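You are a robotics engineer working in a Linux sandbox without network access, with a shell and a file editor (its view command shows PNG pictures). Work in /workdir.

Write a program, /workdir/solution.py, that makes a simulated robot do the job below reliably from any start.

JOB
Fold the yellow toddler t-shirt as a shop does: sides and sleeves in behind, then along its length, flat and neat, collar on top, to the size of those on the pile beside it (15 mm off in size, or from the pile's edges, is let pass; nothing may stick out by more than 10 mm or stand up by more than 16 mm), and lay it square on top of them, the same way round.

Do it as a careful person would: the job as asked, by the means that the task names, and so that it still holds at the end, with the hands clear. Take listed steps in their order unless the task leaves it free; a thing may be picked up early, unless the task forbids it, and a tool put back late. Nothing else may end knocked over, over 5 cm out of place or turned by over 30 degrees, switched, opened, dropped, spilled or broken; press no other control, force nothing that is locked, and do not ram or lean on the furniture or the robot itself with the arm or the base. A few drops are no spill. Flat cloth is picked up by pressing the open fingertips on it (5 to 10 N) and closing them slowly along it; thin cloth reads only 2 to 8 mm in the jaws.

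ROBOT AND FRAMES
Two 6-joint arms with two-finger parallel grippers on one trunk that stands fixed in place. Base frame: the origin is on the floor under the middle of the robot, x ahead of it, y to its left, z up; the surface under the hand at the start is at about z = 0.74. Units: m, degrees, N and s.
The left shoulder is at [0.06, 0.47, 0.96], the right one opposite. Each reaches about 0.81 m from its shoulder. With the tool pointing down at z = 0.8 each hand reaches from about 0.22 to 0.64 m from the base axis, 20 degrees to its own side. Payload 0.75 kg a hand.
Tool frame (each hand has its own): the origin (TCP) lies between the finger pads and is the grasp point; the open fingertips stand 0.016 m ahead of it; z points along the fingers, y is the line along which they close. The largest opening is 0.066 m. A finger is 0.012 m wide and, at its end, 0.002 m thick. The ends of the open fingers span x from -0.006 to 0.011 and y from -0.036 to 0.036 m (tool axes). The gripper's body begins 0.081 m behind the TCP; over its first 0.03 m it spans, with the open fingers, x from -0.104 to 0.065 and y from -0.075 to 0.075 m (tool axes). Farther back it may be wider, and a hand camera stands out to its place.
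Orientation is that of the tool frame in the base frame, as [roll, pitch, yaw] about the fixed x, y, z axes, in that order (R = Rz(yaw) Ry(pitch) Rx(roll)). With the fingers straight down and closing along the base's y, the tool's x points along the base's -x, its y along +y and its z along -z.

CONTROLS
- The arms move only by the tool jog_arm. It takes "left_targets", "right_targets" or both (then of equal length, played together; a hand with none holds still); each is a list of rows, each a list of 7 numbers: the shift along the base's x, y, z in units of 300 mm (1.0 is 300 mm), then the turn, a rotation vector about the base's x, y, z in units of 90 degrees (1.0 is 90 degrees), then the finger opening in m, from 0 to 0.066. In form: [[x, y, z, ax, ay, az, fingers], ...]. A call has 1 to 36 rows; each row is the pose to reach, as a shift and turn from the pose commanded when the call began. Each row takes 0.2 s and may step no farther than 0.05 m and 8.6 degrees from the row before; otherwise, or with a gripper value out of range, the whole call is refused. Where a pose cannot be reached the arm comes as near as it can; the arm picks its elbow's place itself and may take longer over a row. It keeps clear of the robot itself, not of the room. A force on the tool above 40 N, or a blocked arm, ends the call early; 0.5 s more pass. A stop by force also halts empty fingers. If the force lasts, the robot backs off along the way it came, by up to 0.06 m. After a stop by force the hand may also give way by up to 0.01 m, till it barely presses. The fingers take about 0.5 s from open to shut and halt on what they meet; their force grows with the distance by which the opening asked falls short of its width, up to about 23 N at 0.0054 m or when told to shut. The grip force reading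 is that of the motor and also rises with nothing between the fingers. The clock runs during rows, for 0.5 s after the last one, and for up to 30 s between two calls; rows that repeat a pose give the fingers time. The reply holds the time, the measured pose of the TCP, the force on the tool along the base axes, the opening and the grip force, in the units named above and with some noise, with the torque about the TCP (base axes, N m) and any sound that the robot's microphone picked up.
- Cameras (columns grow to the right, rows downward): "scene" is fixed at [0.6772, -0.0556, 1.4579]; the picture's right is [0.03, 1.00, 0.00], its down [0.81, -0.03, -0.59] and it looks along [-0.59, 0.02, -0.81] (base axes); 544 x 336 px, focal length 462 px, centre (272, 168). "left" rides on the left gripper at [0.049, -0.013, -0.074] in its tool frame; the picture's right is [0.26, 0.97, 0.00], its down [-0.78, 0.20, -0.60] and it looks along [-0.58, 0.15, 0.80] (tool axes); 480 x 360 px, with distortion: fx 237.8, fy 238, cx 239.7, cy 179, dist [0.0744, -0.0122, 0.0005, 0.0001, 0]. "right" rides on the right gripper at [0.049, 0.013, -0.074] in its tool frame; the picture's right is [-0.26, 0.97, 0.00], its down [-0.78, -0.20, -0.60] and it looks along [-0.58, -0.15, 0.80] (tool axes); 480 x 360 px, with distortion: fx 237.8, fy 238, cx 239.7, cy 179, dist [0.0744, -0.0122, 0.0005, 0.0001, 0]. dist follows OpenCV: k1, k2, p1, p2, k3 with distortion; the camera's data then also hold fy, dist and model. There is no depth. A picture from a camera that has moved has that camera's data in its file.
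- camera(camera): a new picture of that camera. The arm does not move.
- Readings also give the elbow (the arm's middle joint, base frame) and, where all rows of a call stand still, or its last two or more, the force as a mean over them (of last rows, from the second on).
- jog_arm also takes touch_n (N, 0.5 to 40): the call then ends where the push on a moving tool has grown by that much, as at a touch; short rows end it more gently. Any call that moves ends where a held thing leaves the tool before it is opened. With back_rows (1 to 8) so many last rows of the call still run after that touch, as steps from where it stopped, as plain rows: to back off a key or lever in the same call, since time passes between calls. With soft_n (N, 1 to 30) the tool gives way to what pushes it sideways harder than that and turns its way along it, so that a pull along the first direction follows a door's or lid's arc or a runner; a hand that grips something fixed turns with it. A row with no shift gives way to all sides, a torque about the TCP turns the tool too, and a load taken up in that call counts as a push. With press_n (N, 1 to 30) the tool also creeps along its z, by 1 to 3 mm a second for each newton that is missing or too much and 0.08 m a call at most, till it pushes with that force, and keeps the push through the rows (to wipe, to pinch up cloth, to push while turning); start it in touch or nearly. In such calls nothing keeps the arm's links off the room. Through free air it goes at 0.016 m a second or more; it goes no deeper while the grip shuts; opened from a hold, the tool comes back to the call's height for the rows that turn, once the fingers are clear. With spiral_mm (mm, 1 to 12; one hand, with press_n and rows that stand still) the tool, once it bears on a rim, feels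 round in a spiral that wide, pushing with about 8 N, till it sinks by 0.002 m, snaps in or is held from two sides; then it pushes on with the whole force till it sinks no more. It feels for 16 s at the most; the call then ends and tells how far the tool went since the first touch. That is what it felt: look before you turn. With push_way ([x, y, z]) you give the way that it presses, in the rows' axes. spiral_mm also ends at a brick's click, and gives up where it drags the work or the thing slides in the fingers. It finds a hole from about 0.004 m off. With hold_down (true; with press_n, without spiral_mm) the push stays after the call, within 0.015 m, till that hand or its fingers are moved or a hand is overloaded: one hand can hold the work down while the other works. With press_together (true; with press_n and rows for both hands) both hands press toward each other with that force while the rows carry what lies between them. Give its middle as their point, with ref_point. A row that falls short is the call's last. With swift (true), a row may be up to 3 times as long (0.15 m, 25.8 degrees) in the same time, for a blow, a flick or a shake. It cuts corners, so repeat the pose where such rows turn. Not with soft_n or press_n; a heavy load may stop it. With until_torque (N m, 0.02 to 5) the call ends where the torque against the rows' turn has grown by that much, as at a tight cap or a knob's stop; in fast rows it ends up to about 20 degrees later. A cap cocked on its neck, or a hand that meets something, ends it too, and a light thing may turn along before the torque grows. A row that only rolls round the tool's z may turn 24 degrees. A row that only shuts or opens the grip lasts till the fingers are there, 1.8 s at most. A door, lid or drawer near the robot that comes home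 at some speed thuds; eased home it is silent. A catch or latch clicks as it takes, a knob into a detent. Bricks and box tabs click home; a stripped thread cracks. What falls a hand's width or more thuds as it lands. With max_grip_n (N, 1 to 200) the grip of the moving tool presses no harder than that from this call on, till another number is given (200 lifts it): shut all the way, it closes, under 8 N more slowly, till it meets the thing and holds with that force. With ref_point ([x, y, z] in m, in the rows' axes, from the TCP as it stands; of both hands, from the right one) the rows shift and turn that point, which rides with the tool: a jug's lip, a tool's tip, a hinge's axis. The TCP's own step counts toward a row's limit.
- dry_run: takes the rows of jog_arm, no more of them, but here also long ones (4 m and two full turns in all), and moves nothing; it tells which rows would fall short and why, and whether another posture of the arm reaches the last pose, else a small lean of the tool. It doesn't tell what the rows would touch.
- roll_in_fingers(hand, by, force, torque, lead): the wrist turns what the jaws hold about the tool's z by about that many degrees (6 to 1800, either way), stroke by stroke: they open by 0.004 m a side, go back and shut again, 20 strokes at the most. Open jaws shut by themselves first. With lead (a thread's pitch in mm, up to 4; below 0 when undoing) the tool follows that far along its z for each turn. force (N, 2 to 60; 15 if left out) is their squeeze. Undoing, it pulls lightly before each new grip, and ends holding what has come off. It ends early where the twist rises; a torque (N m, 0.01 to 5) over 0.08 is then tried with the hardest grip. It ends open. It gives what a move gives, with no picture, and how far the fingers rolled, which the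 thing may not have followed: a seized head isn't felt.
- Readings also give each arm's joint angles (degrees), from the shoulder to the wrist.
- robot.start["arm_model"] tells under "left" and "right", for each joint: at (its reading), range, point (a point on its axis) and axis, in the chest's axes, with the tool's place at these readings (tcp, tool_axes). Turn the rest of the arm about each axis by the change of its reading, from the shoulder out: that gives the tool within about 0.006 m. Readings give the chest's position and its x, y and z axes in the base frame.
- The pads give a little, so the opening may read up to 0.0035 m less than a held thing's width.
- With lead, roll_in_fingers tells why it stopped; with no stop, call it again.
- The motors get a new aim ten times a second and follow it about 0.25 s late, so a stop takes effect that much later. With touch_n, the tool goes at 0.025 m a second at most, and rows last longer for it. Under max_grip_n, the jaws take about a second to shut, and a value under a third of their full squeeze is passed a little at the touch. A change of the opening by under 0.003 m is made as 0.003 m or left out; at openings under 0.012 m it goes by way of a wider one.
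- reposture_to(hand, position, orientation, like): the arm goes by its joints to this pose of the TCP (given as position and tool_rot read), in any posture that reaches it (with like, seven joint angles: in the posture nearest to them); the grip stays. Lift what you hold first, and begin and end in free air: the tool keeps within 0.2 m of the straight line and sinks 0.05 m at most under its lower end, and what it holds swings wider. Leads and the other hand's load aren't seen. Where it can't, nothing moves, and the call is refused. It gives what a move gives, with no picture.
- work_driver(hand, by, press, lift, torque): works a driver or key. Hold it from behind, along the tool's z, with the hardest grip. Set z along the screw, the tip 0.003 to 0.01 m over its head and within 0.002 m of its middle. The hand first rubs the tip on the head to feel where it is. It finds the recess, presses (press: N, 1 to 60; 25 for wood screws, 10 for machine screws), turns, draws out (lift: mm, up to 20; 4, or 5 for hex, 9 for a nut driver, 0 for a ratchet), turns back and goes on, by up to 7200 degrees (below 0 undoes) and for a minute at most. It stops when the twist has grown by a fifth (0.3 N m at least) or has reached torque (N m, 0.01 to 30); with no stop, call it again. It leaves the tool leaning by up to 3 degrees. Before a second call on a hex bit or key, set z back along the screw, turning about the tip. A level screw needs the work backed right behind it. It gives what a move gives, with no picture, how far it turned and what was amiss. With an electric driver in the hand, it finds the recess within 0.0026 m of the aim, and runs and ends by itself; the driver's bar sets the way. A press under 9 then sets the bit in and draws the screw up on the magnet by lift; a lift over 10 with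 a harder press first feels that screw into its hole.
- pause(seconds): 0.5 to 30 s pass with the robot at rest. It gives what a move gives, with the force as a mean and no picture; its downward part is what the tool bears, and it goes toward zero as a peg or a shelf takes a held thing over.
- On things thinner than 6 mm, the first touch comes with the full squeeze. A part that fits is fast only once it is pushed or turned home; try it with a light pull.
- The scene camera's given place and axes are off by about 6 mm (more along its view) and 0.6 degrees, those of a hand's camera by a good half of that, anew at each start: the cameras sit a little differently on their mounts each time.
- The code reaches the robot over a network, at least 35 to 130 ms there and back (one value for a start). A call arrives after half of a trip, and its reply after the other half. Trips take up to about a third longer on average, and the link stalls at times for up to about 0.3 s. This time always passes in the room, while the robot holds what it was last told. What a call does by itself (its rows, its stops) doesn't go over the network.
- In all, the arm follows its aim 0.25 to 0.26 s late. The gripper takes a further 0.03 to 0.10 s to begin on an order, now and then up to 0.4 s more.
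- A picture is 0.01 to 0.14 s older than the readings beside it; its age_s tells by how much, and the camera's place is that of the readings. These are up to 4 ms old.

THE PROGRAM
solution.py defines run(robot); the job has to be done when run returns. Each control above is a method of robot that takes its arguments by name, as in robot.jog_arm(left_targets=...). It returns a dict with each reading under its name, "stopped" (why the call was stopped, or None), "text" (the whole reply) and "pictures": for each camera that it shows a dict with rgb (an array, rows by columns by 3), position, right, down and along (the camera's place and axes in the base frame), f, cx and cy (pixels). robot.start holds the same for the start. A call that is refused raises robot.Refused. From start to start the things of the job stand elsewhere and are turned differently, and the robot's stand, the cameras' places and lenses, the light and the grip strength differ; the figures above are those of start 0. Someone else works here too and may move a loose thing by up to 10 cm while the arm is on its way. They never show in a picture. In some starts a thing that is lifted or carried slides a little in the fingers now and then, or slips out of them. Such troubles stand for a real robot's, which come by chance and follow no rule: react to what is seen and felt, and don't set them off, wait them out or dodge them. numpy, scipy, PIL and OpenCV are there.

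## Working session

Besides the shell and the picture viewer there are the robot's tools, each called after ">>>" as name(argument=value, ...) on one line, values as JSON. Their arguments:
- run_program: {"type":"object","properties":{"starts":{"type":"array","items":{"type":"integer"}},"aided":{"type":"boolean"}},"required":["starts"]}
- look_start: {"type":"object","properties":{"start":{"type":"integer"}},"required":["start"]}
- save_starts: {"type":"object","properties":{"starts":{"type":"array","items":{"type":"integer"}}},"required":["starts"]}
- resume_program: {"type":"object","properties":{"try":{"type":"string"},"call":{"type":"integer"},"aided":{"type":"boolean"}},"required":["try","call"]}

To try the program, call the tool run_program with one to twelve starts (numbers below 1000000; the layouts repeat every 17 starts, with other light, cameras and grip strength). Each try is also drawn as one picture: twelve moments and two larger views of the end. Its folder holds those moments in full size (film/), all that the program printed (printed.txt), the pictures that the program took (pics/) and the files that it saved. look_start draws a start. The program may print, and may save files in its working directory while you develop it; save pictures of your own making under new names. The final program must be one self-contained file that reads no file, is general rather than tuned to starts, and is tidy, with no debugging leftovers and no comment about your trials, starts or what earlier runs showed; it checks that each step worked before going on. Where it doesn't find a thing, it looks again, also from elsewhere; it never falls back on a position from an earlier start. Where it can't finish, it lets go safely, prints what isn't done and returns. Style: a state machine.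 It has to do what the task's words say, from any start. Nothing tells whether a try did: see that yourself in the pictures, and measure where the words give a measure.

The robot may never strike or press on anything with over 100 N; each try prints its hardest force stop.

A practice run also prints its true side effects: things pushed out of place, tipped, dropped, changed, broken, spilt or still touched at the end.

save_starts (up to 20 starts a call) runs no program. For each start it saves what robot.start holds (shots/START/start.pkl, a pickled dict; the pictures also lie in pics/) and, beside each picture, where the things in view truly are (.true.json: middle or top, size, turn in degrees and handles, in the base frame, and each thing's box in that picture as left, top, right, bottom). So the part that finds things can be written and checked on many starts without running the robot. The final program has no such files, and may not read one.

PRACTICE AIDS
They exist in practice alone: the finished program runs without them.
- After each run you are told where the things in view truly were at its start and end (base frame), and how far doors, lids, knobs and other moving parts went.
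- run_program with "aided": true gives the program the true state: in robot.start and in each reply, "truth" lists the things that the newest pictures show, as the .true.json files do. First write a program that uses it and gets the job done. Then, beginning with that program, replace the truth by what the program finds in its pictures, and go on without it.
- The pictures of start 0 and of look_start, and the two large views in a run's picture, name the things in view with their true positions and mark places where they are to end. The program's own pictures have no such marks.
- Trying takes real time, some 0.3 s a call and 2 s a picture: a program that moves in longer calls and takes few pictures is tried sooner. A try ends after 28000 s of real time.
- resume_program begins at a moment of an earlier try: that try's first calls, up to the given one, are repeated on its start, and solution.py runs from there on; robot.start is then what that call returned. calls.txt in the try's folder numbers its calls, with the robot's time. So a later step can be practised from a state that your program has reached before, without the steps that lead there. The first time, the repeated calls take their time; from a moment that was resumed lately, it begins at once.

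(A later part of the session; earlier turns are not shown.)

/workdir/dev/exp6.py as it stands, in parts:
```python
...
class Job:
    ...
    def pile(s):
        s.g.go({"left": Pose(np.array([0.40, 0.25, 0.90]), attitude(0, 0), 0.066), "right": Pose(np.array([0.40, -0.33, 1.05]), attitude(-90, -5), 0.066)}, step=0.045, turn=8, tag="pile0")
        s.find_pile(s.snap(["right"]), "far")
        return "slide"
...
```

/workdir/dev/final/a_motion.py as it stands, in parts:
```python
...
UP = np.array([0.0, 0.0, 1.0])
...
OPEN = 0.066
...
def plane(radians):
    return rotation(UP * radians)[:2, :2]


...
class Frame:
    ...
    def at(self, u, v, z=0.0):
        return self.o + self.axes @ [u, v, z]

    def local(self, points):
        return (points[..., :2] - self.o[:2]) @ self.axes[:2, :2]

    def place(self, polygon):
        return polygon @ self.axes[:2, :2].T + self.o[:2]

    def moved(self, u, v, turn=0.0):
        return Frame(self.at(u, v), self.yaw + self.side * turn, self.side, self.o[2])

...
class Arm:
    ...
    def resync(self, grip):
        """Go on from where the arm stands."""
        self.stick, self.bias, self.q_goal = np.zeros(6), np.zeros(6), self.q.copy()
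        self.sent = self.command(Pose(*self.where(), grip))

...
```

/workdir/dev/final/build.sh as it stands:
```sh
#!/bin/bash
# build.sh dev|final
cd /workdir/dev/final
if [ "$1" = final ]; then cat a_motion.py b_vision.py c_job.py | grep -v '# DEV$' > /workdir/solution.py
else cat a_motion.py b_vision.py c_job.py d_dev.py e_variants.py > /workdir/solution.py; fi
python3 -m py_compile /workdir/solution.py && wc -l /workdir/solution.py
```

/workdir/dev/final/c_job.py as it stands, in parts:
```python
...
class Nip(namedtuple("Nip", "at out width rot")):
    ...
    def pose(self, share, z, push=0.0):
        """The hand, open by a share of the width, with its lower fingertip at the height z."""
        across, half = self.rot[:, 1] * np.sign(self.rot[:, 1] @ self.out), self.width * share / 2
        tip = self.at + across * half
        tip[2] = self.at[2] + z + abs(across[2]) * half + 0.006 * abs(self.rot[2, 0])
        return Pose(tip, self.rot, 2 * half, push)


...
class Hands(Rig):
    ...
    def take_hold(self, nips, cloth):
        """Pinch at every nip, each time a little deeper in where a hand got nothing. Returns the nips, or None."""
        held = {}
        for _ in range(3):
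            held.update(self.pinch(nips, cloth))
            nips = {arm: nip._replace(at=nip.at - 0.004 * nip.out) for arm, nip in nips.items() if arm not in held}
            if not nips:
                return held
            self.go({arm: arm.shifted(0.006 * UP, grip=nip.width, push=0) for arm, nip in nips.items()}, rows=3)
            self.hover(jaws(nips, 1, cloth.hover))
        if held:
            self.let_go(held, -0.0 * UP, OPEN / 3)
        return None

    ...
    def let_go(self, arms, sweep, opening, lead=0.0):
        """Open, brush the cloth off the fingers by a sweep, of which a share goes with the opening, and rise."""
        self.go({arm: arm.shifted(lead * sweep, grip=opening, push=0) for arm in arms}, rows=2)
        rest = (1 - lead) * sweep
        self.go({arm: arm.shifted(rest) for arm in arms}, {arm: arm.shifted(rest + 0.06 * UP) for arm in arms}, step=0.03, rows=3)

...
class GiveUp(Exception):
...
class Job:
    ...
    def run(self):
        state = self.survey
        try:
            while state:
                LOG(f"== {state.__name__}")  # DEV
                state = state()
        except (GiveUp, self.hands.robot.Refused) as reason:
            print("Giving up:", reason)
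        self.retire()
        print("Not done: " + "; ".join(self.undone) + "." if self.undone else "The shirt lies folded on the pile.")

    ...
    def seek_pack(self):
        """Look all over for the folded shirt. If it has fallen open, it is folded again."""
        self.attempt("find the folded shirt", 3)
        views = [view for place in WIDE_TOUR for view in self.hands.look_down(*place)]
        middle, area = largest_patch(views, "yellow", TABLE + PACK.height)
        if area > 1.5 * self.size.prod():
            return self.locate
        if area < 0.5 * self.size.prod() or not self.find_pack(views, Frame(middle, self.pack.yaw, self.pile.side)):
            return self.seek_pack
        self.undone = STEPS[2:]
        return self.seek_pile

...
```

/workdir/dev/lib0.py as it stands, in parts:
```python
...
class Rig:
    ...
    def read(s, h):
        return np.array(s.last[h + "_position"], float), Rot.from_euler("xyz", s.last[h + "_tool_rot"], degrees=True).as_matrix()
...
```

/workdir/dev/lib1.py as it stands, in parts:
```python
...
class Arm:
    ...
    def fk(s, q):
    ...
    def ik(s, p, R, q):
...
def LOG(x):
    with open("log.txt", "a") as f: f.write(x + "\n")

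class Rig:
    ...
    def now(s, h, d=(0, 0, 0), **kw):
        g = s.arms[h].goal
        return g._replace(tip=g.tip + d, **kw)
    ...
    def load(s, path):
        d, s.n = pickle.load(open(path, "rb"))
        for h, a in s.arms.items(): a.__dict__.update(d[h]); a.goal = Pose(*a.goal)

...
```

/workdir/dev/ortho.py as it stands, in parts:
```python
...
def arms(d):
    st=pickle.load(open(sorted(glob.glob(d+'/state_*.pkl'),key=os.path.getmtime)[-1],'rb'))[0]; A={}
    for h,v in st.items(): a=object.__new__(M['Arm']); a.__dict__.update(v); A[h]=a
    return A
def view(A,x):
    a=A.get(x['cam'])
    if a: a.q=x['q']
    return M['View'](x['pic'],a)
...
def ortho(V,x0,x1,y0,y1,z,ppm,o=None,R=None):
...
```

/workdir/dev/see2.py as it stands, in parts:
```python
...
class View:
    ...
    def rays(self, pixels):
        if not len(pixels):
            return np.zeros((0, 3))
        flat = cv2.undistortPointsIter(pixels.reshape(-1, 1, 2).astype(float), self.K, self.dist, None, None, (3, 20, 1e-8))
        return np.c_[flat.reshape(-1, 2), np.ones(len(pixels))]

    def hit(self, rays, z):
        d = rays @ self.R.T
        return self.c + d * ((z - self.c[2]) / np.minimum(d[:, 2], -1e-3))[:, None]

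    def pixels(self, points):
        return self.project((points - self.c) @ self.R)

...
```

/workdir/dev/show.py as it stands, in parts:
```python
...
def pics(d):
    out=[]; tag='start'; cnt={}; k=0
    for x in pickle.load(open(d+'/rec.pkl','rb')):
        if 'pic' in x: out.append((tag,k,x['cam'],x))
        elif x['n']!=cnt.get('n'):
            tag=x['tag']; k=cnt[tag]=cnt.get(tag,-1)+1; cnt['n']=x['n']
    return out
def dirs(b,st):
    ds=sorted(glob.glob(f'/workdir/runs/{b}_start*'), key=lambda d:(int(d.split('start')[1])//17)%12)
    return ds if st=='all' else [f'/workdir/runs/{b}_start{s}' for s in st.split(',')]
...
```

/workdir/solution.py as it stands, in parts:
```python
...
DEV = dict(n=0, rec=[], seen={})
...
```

```bash
cd /workdir/dev/final && python3 - <<'E'
s=open('a_motion.py').read()
s=s.replace("return polygon @ self.axes[:2, :2].T + self.o[:2]","return polygon @ plane(self.pose[2]).T + self.o[:2]")
open('a_motion.py','w').write(s)
s=open('c_job.py').read()
s=s.replace("self.let_go(held, -0.0 * UP, OPEN / 3)","self.let_go(held, 0 * UP, 0.024)")
s=s.replace('''        except (GiveUp, self.hands.robot.Refused) as reason:
            print("Giving up:", reason)
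''','''        except GiveUp as reason:
            print("Giving up:", reason)
        except Exception as error:
            print("Giving up after an error:", repr(error))
            import traceback; LOG(traceback.format_exc())  # DEV
            for arm in self.arms:
                arm.resync(arm.goal.grip)
''')
s=s.replace('''        if area > 1.5 * self.size.prod():
            return self.locate
''','''        if area and abs(self.pile.local(middle)).max() < 0.12:
            raise GiveUp("the shirt has not come down on the pile as it should")
        if area > 1.5 * self.size.prod():
            return self.locate
''')
open('c_job.py','w').write(s)
E
cd .. && python3 - <<'E'
import sys; sys.argv=['x']
from ortho import *
for st,name,tag,z in (('1263','blue','slid',-0.002),('1426','yellow','patted',0.016)):
    d=dirs('016',st)[0]; P=pics(d); A=arms(d); xs=[p[3] for p in P if p[0]==tag and p[2]=='right']
    t=xs[-1]['truth']; t=t['things'] if isinstance(t,dict) else t
    B=next((q for q in t if 'blue' in q['name']),dict(centre=[0.518,-0.366],yaw=-71))
    im=ortho([view(A,x) for x in xs][-2:],-.14,.14,-.14,.14,z,1050,np.r_[B['centre'][:2],0.78],M['rz'](B['yaw']+90)); cv2.imwrite(f'/workdir/dev/tex_{name}.png',im)
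E
cat > mock2.py <<'E'
"""Ideal robot with a scripted, textured scene: python3 mock2.py START [faults...]"""
import sys, os, pickle, json, glob, math
import numpy as np, cv2
n = int(sys.argv[1]); faults = list(sys.argv[2:]); os.makedirs(f'/tmp/mock/start{n}', exist_ok=True); os.chdir(f'/tmp/mock/start{n}')
if os.path.exists('log.txt'): os.remove('log.txt')
S = {}; exec(open('/workdir/solution.py').read(), S)
M = {}; exec(open('/workdir/dev/lib1.py').read() + open('/workdir/dev/see2.py').read(), M); M['LOG'] = lambda x: None
Rot, rotv, Frame = M['Rot'], M['rotv'], S['Frame']
TEX = {k: cv2.imread(f'/workdir/dev/tex_{k}.png')[..., ::-1].astype(np.float32) for k in ('blue', 'yellow')}
noise = cv2.GaussianBlur(np.random.default_rng(0).normal(size=(294, 294)).astype(np.float32), (0, 0), 1.2)[..., None]
def fault(name):
    if name in faults: faults.remove(name); print('FAULT', name); return True
def stack():
    f, out, job = sys._getframe(), [], None
    while f:
        out.append(f.f_code.co_name)
        if isinstance(f.f_locals.get('self'), S['Job']): job = f.f_locals['self']
        f = f.f_back
    return out, job
class Robot:
    class Refused(Exception): pass
    def __init__(s):
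        d = pickle.load(open(f'/workdir/shots/{n % 17}/start.pkl', 'rb')); T = {}
        for f in glob.glob(f'/workdir/shots/{n % 17}/pics/*.true.json'):
            for t in json.load(open(f))['things']: T[t['name']] = t
        s.start = d; s.now = {k: v for k, v in d.items() if k != 'pictures'}
        s.arms = {h: M['Arm'](h, d) for h in ('left', 'right')}; s.t = 0; s.T = T
        s.cmd = {h: (a.read_p, a.read_R) for h, a in s.arms.items()}; s.q = {h: a.q for h, a in s.arms.items()}; s.cam = {}
        for h, a in s.arms.items():
            p = d['pictures'][h]; s.cam[h] = (a.read_R.T @ (p['position'] - a.read_p), a.read_R.T @ np.array([p['right'], p['down'], p['along']]).T)
        F = M['true_frame'](T['yellow toddler t-shirt']); s.F = Frame(F.o, F.yaw); s.folds = [(), ()]; s.pack = None; s.laid = s.lifted = False
        B = PILES[n % 17]; s.P = Frame(B[:2], B[2])
        for c in d['pictures']: d['pictures'][c] = s.camera(c)['pictures'][c]
    def jog_arm(s, left_targets=None, right_targets=None, **kw):
        names, job = stack(); stop = None
        for h, rows in (('left', left_targets), ('right', right_targets)):
            if rows is None: continue
            assert 1 <= len(rows) <= 36; p0, R0 = s.cmd[h]; a = s.arms[h]; k = len(rows)
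            for r in rows:
                p, R = p0 + 0.3 * np.array(r[:3]), rotv(np.array(r[3:6]) * math.pi / 2) @ R0
                assert np.linalg.norm(p - s.cmd[h][0]) <= 0.05 and np.linalg.norm(M['logm'](R @ s.cmd[h][1].T)) <= math.radians(8.6) and 0 <= r[6] <= 0.066
                s.cmd[h] = p, R; s.q[h], e = a.ik(p, R, s.q[h]); s.bad = getattr(s, 'bad', 0) + (e > 0.003)
                if e > 0.003 and s.bad < 4: print('unreachable', h, p.round(3), np.degrees(s.q[h]).round(), names[2:5])
            q = s.q[h] + a.SAG * a.fk(s.q[h])[3]; p, R = a.fk(q)[:2]; o = max(rows[-1][6], 0.002)
            if 'pinch' in names and 'go' not in names and fault('empty'): o = 0.0
            if 'swing' in names and fault('slip'): o = 0.0; stop = 'left'; s.slipped = True
            if 'fold_length' in names and len(rows) > 9 and rows[-1][6] == 0 and 'pinch' not in names and fault('pull'): o = 0.0; s.slipped = True
            s.now.update({h + '_position': p.tolist(), h + '_tool_rot': Rot.from_matrix(R).as_euler('xyz', degrees=True).tolist(), h + '_opening': o, h + '_joint angles': np.insert(np.degrees(q), 2, 0).tolist()})
        if 'stage' in names and 'hover' not in names: s.F = Frame([0.282, 0], 0)
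        if 'take_side' in names and fault('moved'): s.F = s.F.moved(0.05, 0.08, 10)
        if 'let_go' in names and rows_open(left_targets, right_targets):
            if getattr(s, 'slipped', 0): s.slipped = False
            elif 'fold_sleeve' in names and not fault('spring'): s.folds[left_targets is None] = (0.088, 0.09)
            elif 'fold_length' in names: s.pack = s.F.moved(0.21, 0)
            elif 'turn_over' in names: s.laid = not fault('lost')
            s.lifted = False
        if 'slide' in names and 'hover' not in names:
            if fault('pile'): s.P = s.P.moved(-0.03, -0.06, 5)
            s.pack = s.P.moved(0.003, 0.193)
        if 'take_pack' in names and 'take_hold' not in names and 'aim' not in names and 'let_go' not in names: s.lifted = not fault('thin')
        s.t += 0.2 * k + 0.6
        return dict(s.now, clock=round(s.t, 1), stopped=stop, text='', pictures={})
    def dry_run(s, **kw): return dict(text='every row is in reach')
    def camera(s, camera):
        p = dict(s.start['pictures'][camera])
        if camera != 'scene':
            t, R = np.array(s.now[camera + '_position']), Rot.from_euler('xyz', s.now[camera + '_tool_rot'], degrees=True).as_matrix()
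            c, Q = t + R @ s.cam[camera][0], R @ s.cam[camera][1]
            p.update(position=c, right=Q[:, 0], down=Q[:, 1], along=Q[:, 2])
        v = M['View'](p); im = np.full_like(p['rgb'], 220)
        dense = lambda P: np.concatenate([np.linspace(a, b, 10) for a, b in zip(P, np.roll(P, -1, 0))])
        def mask(F, poly, z):
            m = np.zeros(im.shape[:2], np.uint8); cv2.fillPoly(m, [(v.pixels(dense(np.array([F.at(u, w, z) for u, w in poly]))) * 8).astype(np.int32)], 1, shift=3); return m > 0
        def paint(name, poly, z):
            m = mask(s.P, poly, z)
            if not m.any(): return
            uv = s.P.local(v.hit(v.rays(np.argwhere(m)[:, ::-1]), 0.74 + z)); ij = np.clip((0.14 - uv) * 1050, 0, 292)
            import scipy.ndimage as ndi
            tex = TEX[name] * (1 + 0.12 * noise)
            if name == 'blue': tex = np.array([70, 110, 160]) * (1 + 0.2 * noise)
            im[m] = np.clip(np.stack([ndi.map_coordinates(tex[..., k], ij.T, order=1) for k in range(3)], -1), 0, 255)
        if s.pack is None: im[mask(s.F, S['joined'](*(S['half_outline'](*f) for f in s.folds)), 0.003)] = (220, 175, 70)
        elif not s.laid and not s.lifted: im[mask(s.pack, S['pack_outline'](0.198, 0.176), 0.013)] = (220, 175, 70)
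        paint('blue', S['pile_outline'](0.188, 0.169), 0.036)
        if s.laid: paint('yellow', S['pack_outline'](0.198, 0.18), 0.056)
        p['rgb'] = im
        return dict(pictures={camera: p})
def rows_open(l, r): rows = l or r; return len(rows) <= 3
PILES = {}
for d in glob.glob('/workdir/runs/01[2-6]_start*/log.txt'):
    import re
    m = re.findall(r'blue \[([-\d.]+), ([-\d.]+), [\d.]+\] ([-\d.]+)', open(d).read())
    if m: PILES[int(d.split('start')[1].split('/')[0]) % 17] = (float(m[0][0]), float(m[0][1]), float(m[0][2]) + 90)
for k in range(17): PILES.setdefault(k, (0.42, -0.42, 5))
if 'piles' in faults: print(PILES)
r = Robot(); S['run'](r); print('done, sim time', round(r.t, 1), 'unused', faults)
E
final/build.sh dev; time python3 mock2.py 4 piles 2>&1 | tail -20 | cut -c1-700; grep -v "^    [lr] tip" /tmp/mock/start4/log.txt | cut -c1-190 | head -170
```

```text
1338 /workdir/solution.py
{8: (0.298, -0.39, -28.0), 7: (0.337, -0.364, 17.0), 16: (0.413, -0.443, -10.0), 9: (0.484, -0.399, -10.0), 2: (0.399, -0.503, -19.0), 15: (0.518, -0.366, 19.0), 5: (0.434, -0.456, -6.0), 6: (0.516, -0.366, -17.0), 12: (0.379, -0.396, -27.0), 4: (0.375, -0.401, 11.0), 13: (0.473, -0.401, 13.0), 1: (0.45, -0.418, 17.0), 14: (0.518, -0.357, -1.0), 10: (0.456, -0.434, -22.0), 11: (0.48, -0.498, -28.0), 3: (0.5, -0.384, 20.0), 0: (0.438, -0.461, -4.0)}
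The shirt lies folded on the pile.
done, sim time 176.2 unused ['piles']
{}
== survey
[1 survey.find_shirt] t=1.4 
[4 survey.find_shirt] t=2.8 
[7 survey.find_shirt] t=4.8 
[10 survey.find_shirt] t=6.6 
    FIT cover 1.37 smooth True 1.00 at [ 0.212 -0.043] 8.6 
== measure_pile
[13 measure_pile.find_pile] t=10.4 
    turns [185. 102. 100.  91.]
    PILE far size [191, 171] 191 
[15 measure_pile] t=11.8 
[17 measure_pile] t=12.8 
[19 measure_pile] t=13.8 
    HEIGHT 35 8100
    PILE near size [191, 171] 670 
[21 measure_pile] t=16.4 
== stage
[22 stage.hover] t=18.6 
[23 stage] t=23.0 
== locate
[24 locate.find_shirt] t=24.4 
[27 locate.find_shirt] t=26.0 
    FIT cover 1.28 smooth True 1.00 at [ 0.281 -0.   ] 0.0 
== stage
== fold_hem
[30 fold_hem] t=27.2 
[31 fold_hem.aim.hover] t=29.2 
    NEAR left [0, 1] 0.0 196/196
[33 fold_hem.pinch] t=31.0 
[34 fold_hem.pinch] t=34.0 
    PINCH [('left', 0.002, [-3, 3, 5])]
[35 fold_hem.swing] t=37.0 
[36 fold_hem] t=38.0 
[37 fold_hem.let_go] t=39.0 
[38 fold_hem.let_go] t=40.8 
== fold_sleeve
[39 fold_sleeve.aim.hover] t=43.4 
    NEAR left [25, 0] 0.2 150/150
[41 fold_sleeve.pinch] t=45.4 
[42 fold_sleeve.pinch] t=48.4 
    PINCH [('left', 0.002, [-1, 4, 6])]
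[43 fold_sleeve.swing] t=52.6 
[44 fold_sleeve.let_go] t=53.6 
[45 fold_sleeve.let_go] t=55.4 
== check_side
[46 check_side] t=57.2 
[48 check_side] t=59.0 
    FIT side left folds [89, 90] 540/540 out 0 [91, 91, 91, 91, 91] at [ 0.279 -0.001] 0.1 
== fold_hem
[51 fold_hem] t=60.2 
[52 fold_hem.aim.hover] t=62.2 
    NEAR right [3, 0] -0.0 190/190
[54 fold_hem.pinch] t=64.0 
[55 fold_hem.pinch] t=67.0 
    PINCH [('right', 0.002, [-3, -3, 6])]
[56 fold_hem.swing] t=70.0 
[57 fold_hem] t=71.0 
[58 fold_hem.let_go] t=72.0 
[59 fold_hem.let_go] t=73.8 
== fold_sleeve
[60 fold_sleeve.aim.hover] t=76.4 
    NEAR right [27, 0] -0.0 152/152
[62 fold_sleeve.pinch] t=78.4 
[63 fold_sleeve.pinch] t=81.4 
    PINCH [('right', 0.002, [-1, -4, 7])]
[64 fold_sleeve.swing] t=85.6 
[65 fold_sleeve.let_go] t=86.6 
[66 fold_sleeve.let_go] t=88.4 
== check_side
[67 check_side] t=90.0 
[69 check_side] t=91.8 
    FIT side right folds [87, 90] 574/575 out 0 [91, 91, 91, 91, 91] at [ 0.279 -0.001] 0.1 
== fold_length
[72 fold_length] t=94.8 
    FIT strip folds [88, 90, 88, 90, 6] 492/492 end 6 at [ 0.278 -0.   ] -0.0 
[75 fold_length.aim.hover] t=96.8 
    NEAR left [-3, -1] 0.0 191/191
    NEAR right [-3, 1] -0.1 191/192
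[78 fold_length.pinch] t=98.6 
[79 fold_length.pinch] t=101.6 
    PINCH [('left', 0.002, [-5, 1, 6]), ('right', 0.002, [-5, -1, 6])]
[80 fold_length] t=104.8 
    FIT collar [17, 0] 140/178 at [ 0.206 -0.001] 0.2 
[83 fold_length] t=107.8 
[84 fold_length.let_go] t=108.8 
[85 fold_length.let_go] t=110.6 
== check_pack
[86 check_pack] t=111.8 
[89 check_pack] t=112.8 
    PACK [-15, 0] -0.1 size [196, 177] 538/538 
== seek_pile
[92 seek_pile.find_pile] t=115.8 
    turns [175.  97.  89.  83.]
    PILE far size [191, 172] 182 
== slide
[94 slide.hover] t=119.8 
[95 slide] t=121.2 
[96 slide] t=125.2 
[97 slide.steer] t=126.2 
[98 slide] t=127.8 
== check_slide
[99 check_slide] t=130.8 
[101 check_slide] t=131.8 
[103 check_slide] t=133.0 
[105 check_slide] t=134.0 
    PACK [1, 2] 0.1 size [197, 176] 347/347 
    PILE near size [191, 171] 434 
    SLID [0, 2] 0.0 
== take_pack
    DRY every row is in reach
[108 take_pack.aim.hover] t=137.4 
    NEAR right [-6, -1] 0.1 135/136
[110 take_pack.pinch] t=139.4 
[111 take_pack.pinch] t=142.4 
    PINCH [('right', 0.002, [-4, 0, -2])]
[112 take_pack] t=144.8 
    LIFTED 0.002 left 0.00 table 1.00 u -10 scoop 8
== turn_over
    DRY every row is in reach
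[115 turn_over] t=147.2 
[116 turn_over] t=150.0 
    RESULT held lean 45.0 end -66 edge 128 moved 1 o 0.002
[118 turn_over] t=151.2 
[119 turn_over.let_go] t=152.2 
[120 turn_over.let_go] t=154.0 
== inspect
[121 inspect] t=157.0 
[123 inspect] t=158.0 
[125 inspect] t=159.0 
[127 inspect] t=160.0 
[129 inspect] t=161.0 
    RESULT seen neck [86, 10] 6 0.039 sides [[89, 90], [92, 92]] fold [95, 86] level 15 bump 1 []
== pat
    PATS [[-74, 65], [-72, 23], [-69, -25], [-66, -67], [69, -63], [69, -1], [69, 61]]
[131 pat.hover] t=162.6 
[132 pat] t=169.6 
== inspect
[133 inspect] t=171.2 
[135 inspect] t=172.2 
[137 inspect] t=173.2 
[139 inspect] t=174.2 
[141 inspect] t=175.2 
    RESULT seen neck [86, 10] 6 0.039 sides [[89, 89], [92, 92]] fold [95, 86] level 15 bump 1 []
[143 retire] t=176.2 
UNDONE []
real	0m10.349s
user	0m10.764s
sys	0m0.162s
```

```bash
cd /workdir/dev; for n in 0 2 3 6 8 11 14 15; do (echo "-- $n: $(python3 mock2.py $n 2>&1 | tail -4 | cut -c1-200 | tr '\n' '|') $(grep -c 'IK miss' /tmp/mock/start$n/log.txt) $(grep 'LIFTED\|held lean' /tmp/mock/start$n/log.txt | tr '\n' ' ')") & [ $((n%2)) = 1 ] && wait; done; wait; grep -h -A2 " shut\]" ../runs/016_*/log.txt | grep "tip=" | python3 -c "
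import sys,re,numpy as np
E=np.array([eval(re.search(r' err=(\[.*?\])',l).group(1)) for l in sys.stdin]); d=np.hypot(E[:,0],E[:,1]); print(np.sort(d)[-12:].round(), np.median(d))"
```

```text
-- 3: The shirt lies folded on the pile.|done, sim time 175.2 unused []| 0     LIFTED 0.002 left 0.00 table 1.00 u -10 scoop 8     RESULT held lean 45.0 end -66 edge 131 moved 1 o 0.002 
-- 0: The shirt lies folded on the pile.|done, sim time 177.2 unused []| 0     LIFTED 0.002 left 0.00 table 0.52 u -10 scoop 8     RESULT held lean 45.0 end -66 edge 126 moved 1 o 0.002 
-- 2: The shirt lies folded on the pile.|done, sim time 178.4 unused []| 0     LIFTED 0.002 left 0.00 table 1.00 u -10 scoop 8     RESULT held lean 45.0 end -66 edge 128 moved 1 o 0.002 
-- 11: The shirt lies folded on the pile.|done, sim time 179.0 unused []| 0     LIFTED 0.002 left 0.00 table 1.00 u -10 scoop 8     RESULT held lean 45.0 end -66 edge 124 moved 1 o 0.002 
-- 6: The shirt lies folded on the pile.|done, sim time 176.6 unused []| 1     LIFTED 0.002 left 0.00 table 1.00 u -10 scoop 4     RESULT held lean 0.0 end -66 edge 82 moved -2 o 0.002 
-- 8: The shirt lies folded on the pile.|done, sim time 179.0 unused []| 0     LIFTED 0.002 left 0.00 table 1.00 u -10 scoop 8     RESULT held lean 45.0 end -66 edge 130 moved 2 o 0.002 
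-- 15: The shirt lies folded on the pile.|done, sim time 175.0 unused []| 0     LIFTED 0.002 left 0.00 table 1.00 u -10 scoop 8     RESULT held lean 45.0 end -66 edge 131 moved 1 o 0.002 
-- 14: The shirt lies folded on the pile.|done, sim time 176.4 unused []| 0     LIFTED 0.002 left 0.00 table 0.40 u -10 scoop 8     RESULT held lean 45.0 end -66 edge 117 moved 1 o 0.002 
[ 8.  8.  8.  8.  8.  9.  9. 10. 10. 11. 27. 31.] 5.6342697022741355
```

```bash
cd /workdir/dev; t(){ n=$1; shift; echo "-- $n $*: $(python3 mock2.py $n $* 2>&1 | tail -6 | cut -c1-200 | tr '\n' '|')"; grep "^==" /tmp/mock/start$n/log.txt | tr -d '=\n'; echo; grep -A8 Traceback /tmp/mock/start$n/log.txt; }; (t 21 empty slip spring; t 38 pull; t 55 thin pile; ) > /tmp/o1 & (t 72 moved; t 89 lost; t 106 empty empty empty empty empty empty empty empty empty empty empty empty empty ) > /tmp/o2; wait; cat /tmp/o1 /tmp/o2
```

```text
-- 21 empty slip spring: FAULT empty|FAULT slip|FAULT spring|Giving up: could not fold the left hem in|Not done: the sides are not folded in; the shirt is not folded along its length; the shirt is not on the pile.|done, sim time 118.0 unused []|
 survey measure_pile stage locate stage fold_hem check_side fold_hem fold_sleeve check_side fold_hem check_side fold_hem check_side fold_hem
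-- 38 pull: FAULT pull|The shirt lies folded on the pile.|done, sim time 199.2 unused []|
 survey measure_pile stage locate stage fold_hem fold_sleeve check_side fold_hem fold_sleeve check_side fold_length locate stage fold_length check_pack seek_pile slide check_slide take_pack turn_over inspect pat inspect
-- 55 thin pile: FAULT pile|FAULT thin|The shirt lies folded on the pile.|done, sim time 198.2 unused []|
 survey measure_pile stage locate stage fold_hem fold_sleeve check_side fold_hem fold_sleeve check_side fold_length check_pack seek_pile slide check_slide take_pack check_slide take_pack turn_over inspect pat inspect
-- 72 moved: FAULT moved|Giving up: could not fold the left sleeve in|Not done: the sides are not folded in; the shirt is not folded along its length; the shirt is not on the pile.|done, sim time 127.6 unused []|
 survey measure_pile stage locate stage fold_hem fold_sleeve check_side fold_sleeve check_side fold_sleeve check_side fold_sleeve check_side fold_sleeve
-- 89 lost: FAULT lost|The shirt lies folded on the pile.|done, sim time 226.6 unused []|
 survey measure_pile stage locate stage fold_hem fold_sleeve check_side fold_hem fold_sleeve check_side fold_length check_pack seek_pile slide check_slide take_pack turn_over inspect seek_pack seek_pile slide check_slide take_pack turn_over inspect pat inspect
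-- 106 empty empty empty empty empty empty empty empty empty empty empty empty empty: FAULT empty|FAULT empty|FAULT empty|Giving up: could not fold the left hem in|Not done: the sides are not folded in; the shirt is not folded along its length; the shirt is not on the pile.|done, sim time 138.0 unused ['empty']|
 survey measure_pile stage locate stage fold_hem locate stage fold_hem locate stage fold_hem locate stage fold_hem locate stage fold_hem
```

```bash
cd /workdir/dev; grep -H "HELD" ../runs/016_*/log.txt | cut -c9-90; grep -h "NEAR" ../runs/01[3-6]_*/log.txt | grep span | python3 -c "
import sys,re,collections
D=collections.defaultdict(list)
for l in sys.stdin:
    k=l.split()[1]; g,n=map(int,re.search(r'(\d+)/(\d+)',l).groups()); sp=float(re.search(r'span \[\s*([-\d.]+)',l).group(1)); D[k].append((sp,round(g/max(n,1),2),g))
for k,v in D.items(): print(k,len(v),sorted(x[0] for x in v)[:8],sorted(x[1] for x in v)[:8])"; grep -A22 "== take_pack" /tmp/mock/start6/log.txt | cut -c1-200; grep -A14 "== turn_over" /tmp/mock/start6/log.txt | cut -c1-200; grep -A12 "LIFTED" ../runs/016_start1315/log.txt | cut -c1-200
```

```text
016_start1226/log.txt:    HELD 0.003 lean -35 edge 77 moved 4
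016_start1245/log.txt:    HELD 0.0067 lean -50 edge 78 moved 2
016_start1263/log.txt:    HELD 0.0 lean -35 edge 76 moved 2
016_start1285/log.txt:    HELD 0.0 lean -50 edge 82 moved 0
016_start1308/log.txt:    HELD 0.004 lean -35 edge 80 moved -2
016_start1315/log.txt:    HELD 0.0024 lean 0 edge 56 moved -5
016_start1338/log.txt:    HELD 0.0041 lean -50 edge 74 moved 2
016_start1346/log.txt:    HELD 0.0 lean -35 edge 78 moved 0
016_start1374/log.txt:    HELD 0.0058 lean -50 edge 78 moved 3
016_start1385/log.txt:    HELD 0.003 lean -35 edge 76 moved -3
016_start1405/log.txt:    HELD 0.0065 lean -50 edge 83 moved -2
016_start1426/log.txt:    HELD 0.0038 lean -50 edge 81 moved 1
hem 97 [0.0, 23.0, 28.0, 28.0, 38.0, 38.0, 38.0, 41.0] [0.82, 0.97, 0.98, 0.99, 0.99, 0.99, 0.99, 0.99]
sleeve 96 [0.0, 0.0, 1.0, 1.0, 5.0, 5.0, 6.0, 8.0] [0.87, 0.9, 0.92, 0.92, 0.94, 0.95, 0.96, 0.96]
length 96 [3.0, 5.0, 12.0, 14.0, 15.0, 16.0, 17.0, 18.0] [0.61, 0.61, 0.64, 0.65, 0.72, 0.8, 0.8, 0.82]
edge 58 [0.0, 0.0, 0.0, 1.0, 1.0, 2.0, 2.0, 2.0] [0.0, 0.0, 0.2, 0.26, 0.42, 0.45, 0.45, 0.48]
flip 10 [5.0, 8.0, 12.0, 13.0, 13.0, 13.0, 13.0, 17.0] [0.68, 0.68, 0.75, 0.75, 0.76, 0.78, 0.82, 0.84]
== take_pack
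   IK miss right 0.0094 [ 48.  70.  38. -47.  65.  80.]
    DRY every row is in reach
[108 take_pack.aim.hover] t=137.6 
    r tip=[0.5868, -0.1028, 0.8] err=[-2.5, -2.3, -5.2] rerr=[-0.0, 0.7, -0.6] F=[-0.4, 0.3, 0.0] o=0.048 g=0.0 q=[45, 63, 39, -35, 68, 72]
    NEAR right [-15, 4] 0.2 110/117
[110 take_pack.pinch] t=139.6 
    r tip=[0.5899, -0.0996, 0.7496] err=[0.7, 1.1, 0.5] rerr=[0.4, -0.1, -0.1] F=[-0.4, 0.3, 0.0] o=0.048 g=0.0 q=[45, 69, 38, -37, 63, 75]
[111 take_pack.pinch] t=142.6 
    r tip=[0.5857, -0.1267, 0.7497] err=[3.5, -3.1, 2.3] rerr=[0.7, -0.4, -0.5] F=[-0.4, 0.3, 0.0] o=0.002 g=0.0 q=[44, 62, 52, -39, 56, 80]
    PINCH [('right', 0.002, [-4, 3, -2])]
[112 take_pack] t=145.0 
    r tip=[0.5625, -0.2028, 0.8443] err=[3.9, -2.7, -5.7] rerr=[0.6, -0.7, 0.1] F=[-0.4, 0.3, 0.0] o=0.002 g=0.0 q=[38, 36, 83, -41, 46, 81]
    LIFTED 0.002 left 0.00 table 1.00 u -10 scoop 4
== turn_over
    DRY every row is in reach
[115 turn_over] t=147.4 
    r tip=[0.519, -0.331, 0.9008] err=[0.3, -0.9, -4.2] rerr=[0.4, -0.3, -0.1] F=[-0.4, 0.3, 0.0] o=0.002 g=0.0 q=[27, 13, 109, -40, 38, 72]
[116 turn_over] t=150.2 
    r tip=[0.4884, -0.4195, 0.7991] err=[-3.0, -0.7, -10.9] rerr=[-0.0, 0.9, -0.4] F=[-0.4, 0.3, 0.0] o=0.002 g=0.0 q=[16, 19, 126, -74, 19, 101]
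    RESULT held lean 0.0 end -66 edge 82 moved -2 o 0.002
[118 turn_over] t=151.4 
    r tip=[0.4871, -0.4285, 0.7957] err=[-1.4, -0.1, -4.3] rerr=[0.0, 0.4, -0.1] F=[-0.4, 0.3, 0.0] o=0.002 g=0.0 q=[14, 19, 127, -81, 17, 107]
== turn_over
    DRY every row is in reach
[115 turn_over] t=147.4 
    r tip=[0.519, -0.331, 0.9008] err=[0.3, -0.9, -4.2] rerr=[0.4, -0.3, -0.1] F=[-0.4, 0.3, 0.0] o=0.002 g=0.0 q=[27, 13, 109, -40, 38, 72]
[116 turn_over] t=150.2 
    r tip=[0.4884, -0.4195, 0.7991] err=[-3.0, -0.7, -10.9] rerr=[-0.0, 0.9, -0.4] F=[-0.4, 0.3, 0.0] o=0.002 g=0.0 q=[16, 19, 126, -74, 19, 101]
    RESULT held lean 0.0 end -66 edge 82 moved -2 o 0.002
[118 turn_over] t=151.4 
    r tip=[0.4871, -0.4285, 0.7957] err=[-1.4, -0.1, -4.3] rerr=[0.0, 0.4, -0.1] F=[-0.4, 0.3, 0.0] o=0.002 g=0.0 q=[14, 19, 127, -81, 17, 107]
[119 turn_over.let_go] t=152.4 
    r tip=[0.4878, -0.4318, 0.8015] err=[0.5, 0.4, 0.8] rerr=[0.2, -0.3, -0.1] F=[-0.4, 0.3, 0.0] o=0.02 g=0.0 q=[13, 18, 128, -81, 17, 107]
[120 turn_over.let_go] t=154.2 
    r tip=[0.4809, -0.475, 0.8775] err=[7.1, 1.2, 9.5] rerr=[0.1, -1.6, 0.1] F=[-0.4, 0.3, 0.0] o=0.02 g=0.0 q=[6, 4, 129, -46, 18, 64]
== inspect
[121 inspect] t=157.4 
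    LIFTED 0.0024
   IK miss right 0.1114 [   1.   21.  133. -175.   20.  175.]
    DRY every row is in reach
[99 haul] t=148.4 
    r tip=[0.5427, -0.3357, 0.895] err=[-3.1, -2.5, -10.0] rerr=[-0.4, 0.6, -0.2] F=[3.3, 1.8, -0.8] o=0.0024 g=33.2 q=[27, 17, 109, -58, 35, 85]
[101 haul] t=151.4 
    r tip=[0.5154, -0.4334, 0.8083] err=[-0.0, -0.3, -1.7] rerr=[-0.3, 0.5, 0.1] F=[0.4, 0.7, 0.3] o=0.0024 g=33.2 q=[14, 21, 126, -104, 21, 126]
    HELD 0.0024 lean 0 edge 56 moved -5
    TRUTH [[0.622, -0.278, 0.794], [0.596, -0.344, 0.783], [0.531, -0.373, 0.782], [0.538, -0.315, 0.782]] neck [0.601, -0.364, 0.782] top 0.821 c [0.522, -0.317, 0.795] box [[0.461, -0.225, 0.781], [
    RESULT held top 41 c [-9, 49, 15] box [[-94, 119, 1], [-25, -65, 17], [71, -64, 18], [67, 130, 12]] neck [81, 27, 2] own [[76, 115, 14], [70, 44, 3], [16, -2, 2], [6, 55, 2]] blue [0.516, -0.366, 
[104 land] t=152.9 
    r tip=[0.5114, -0.4443, 0.7998] err=[-0.4, 1.0, -0.2] rerr=[-0.3, 0.2, 0.3] F=[0.7, 1.3, 1.4] o=0.0024 g=33.2 q=[12, 22, 128, -114, 21, 135]
    TRUTH [[0.622, -0.275, 0.792], [0.596, -0.344, 0.782], [0.534, -0.376, 0.782], [0.538, -0.315, 0.782]] neck [0.599, -0.375, 0.783] top 0.822 c [0.521, -0.323, 0.794] box [[0.459, -0.231, 0.791], [
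```

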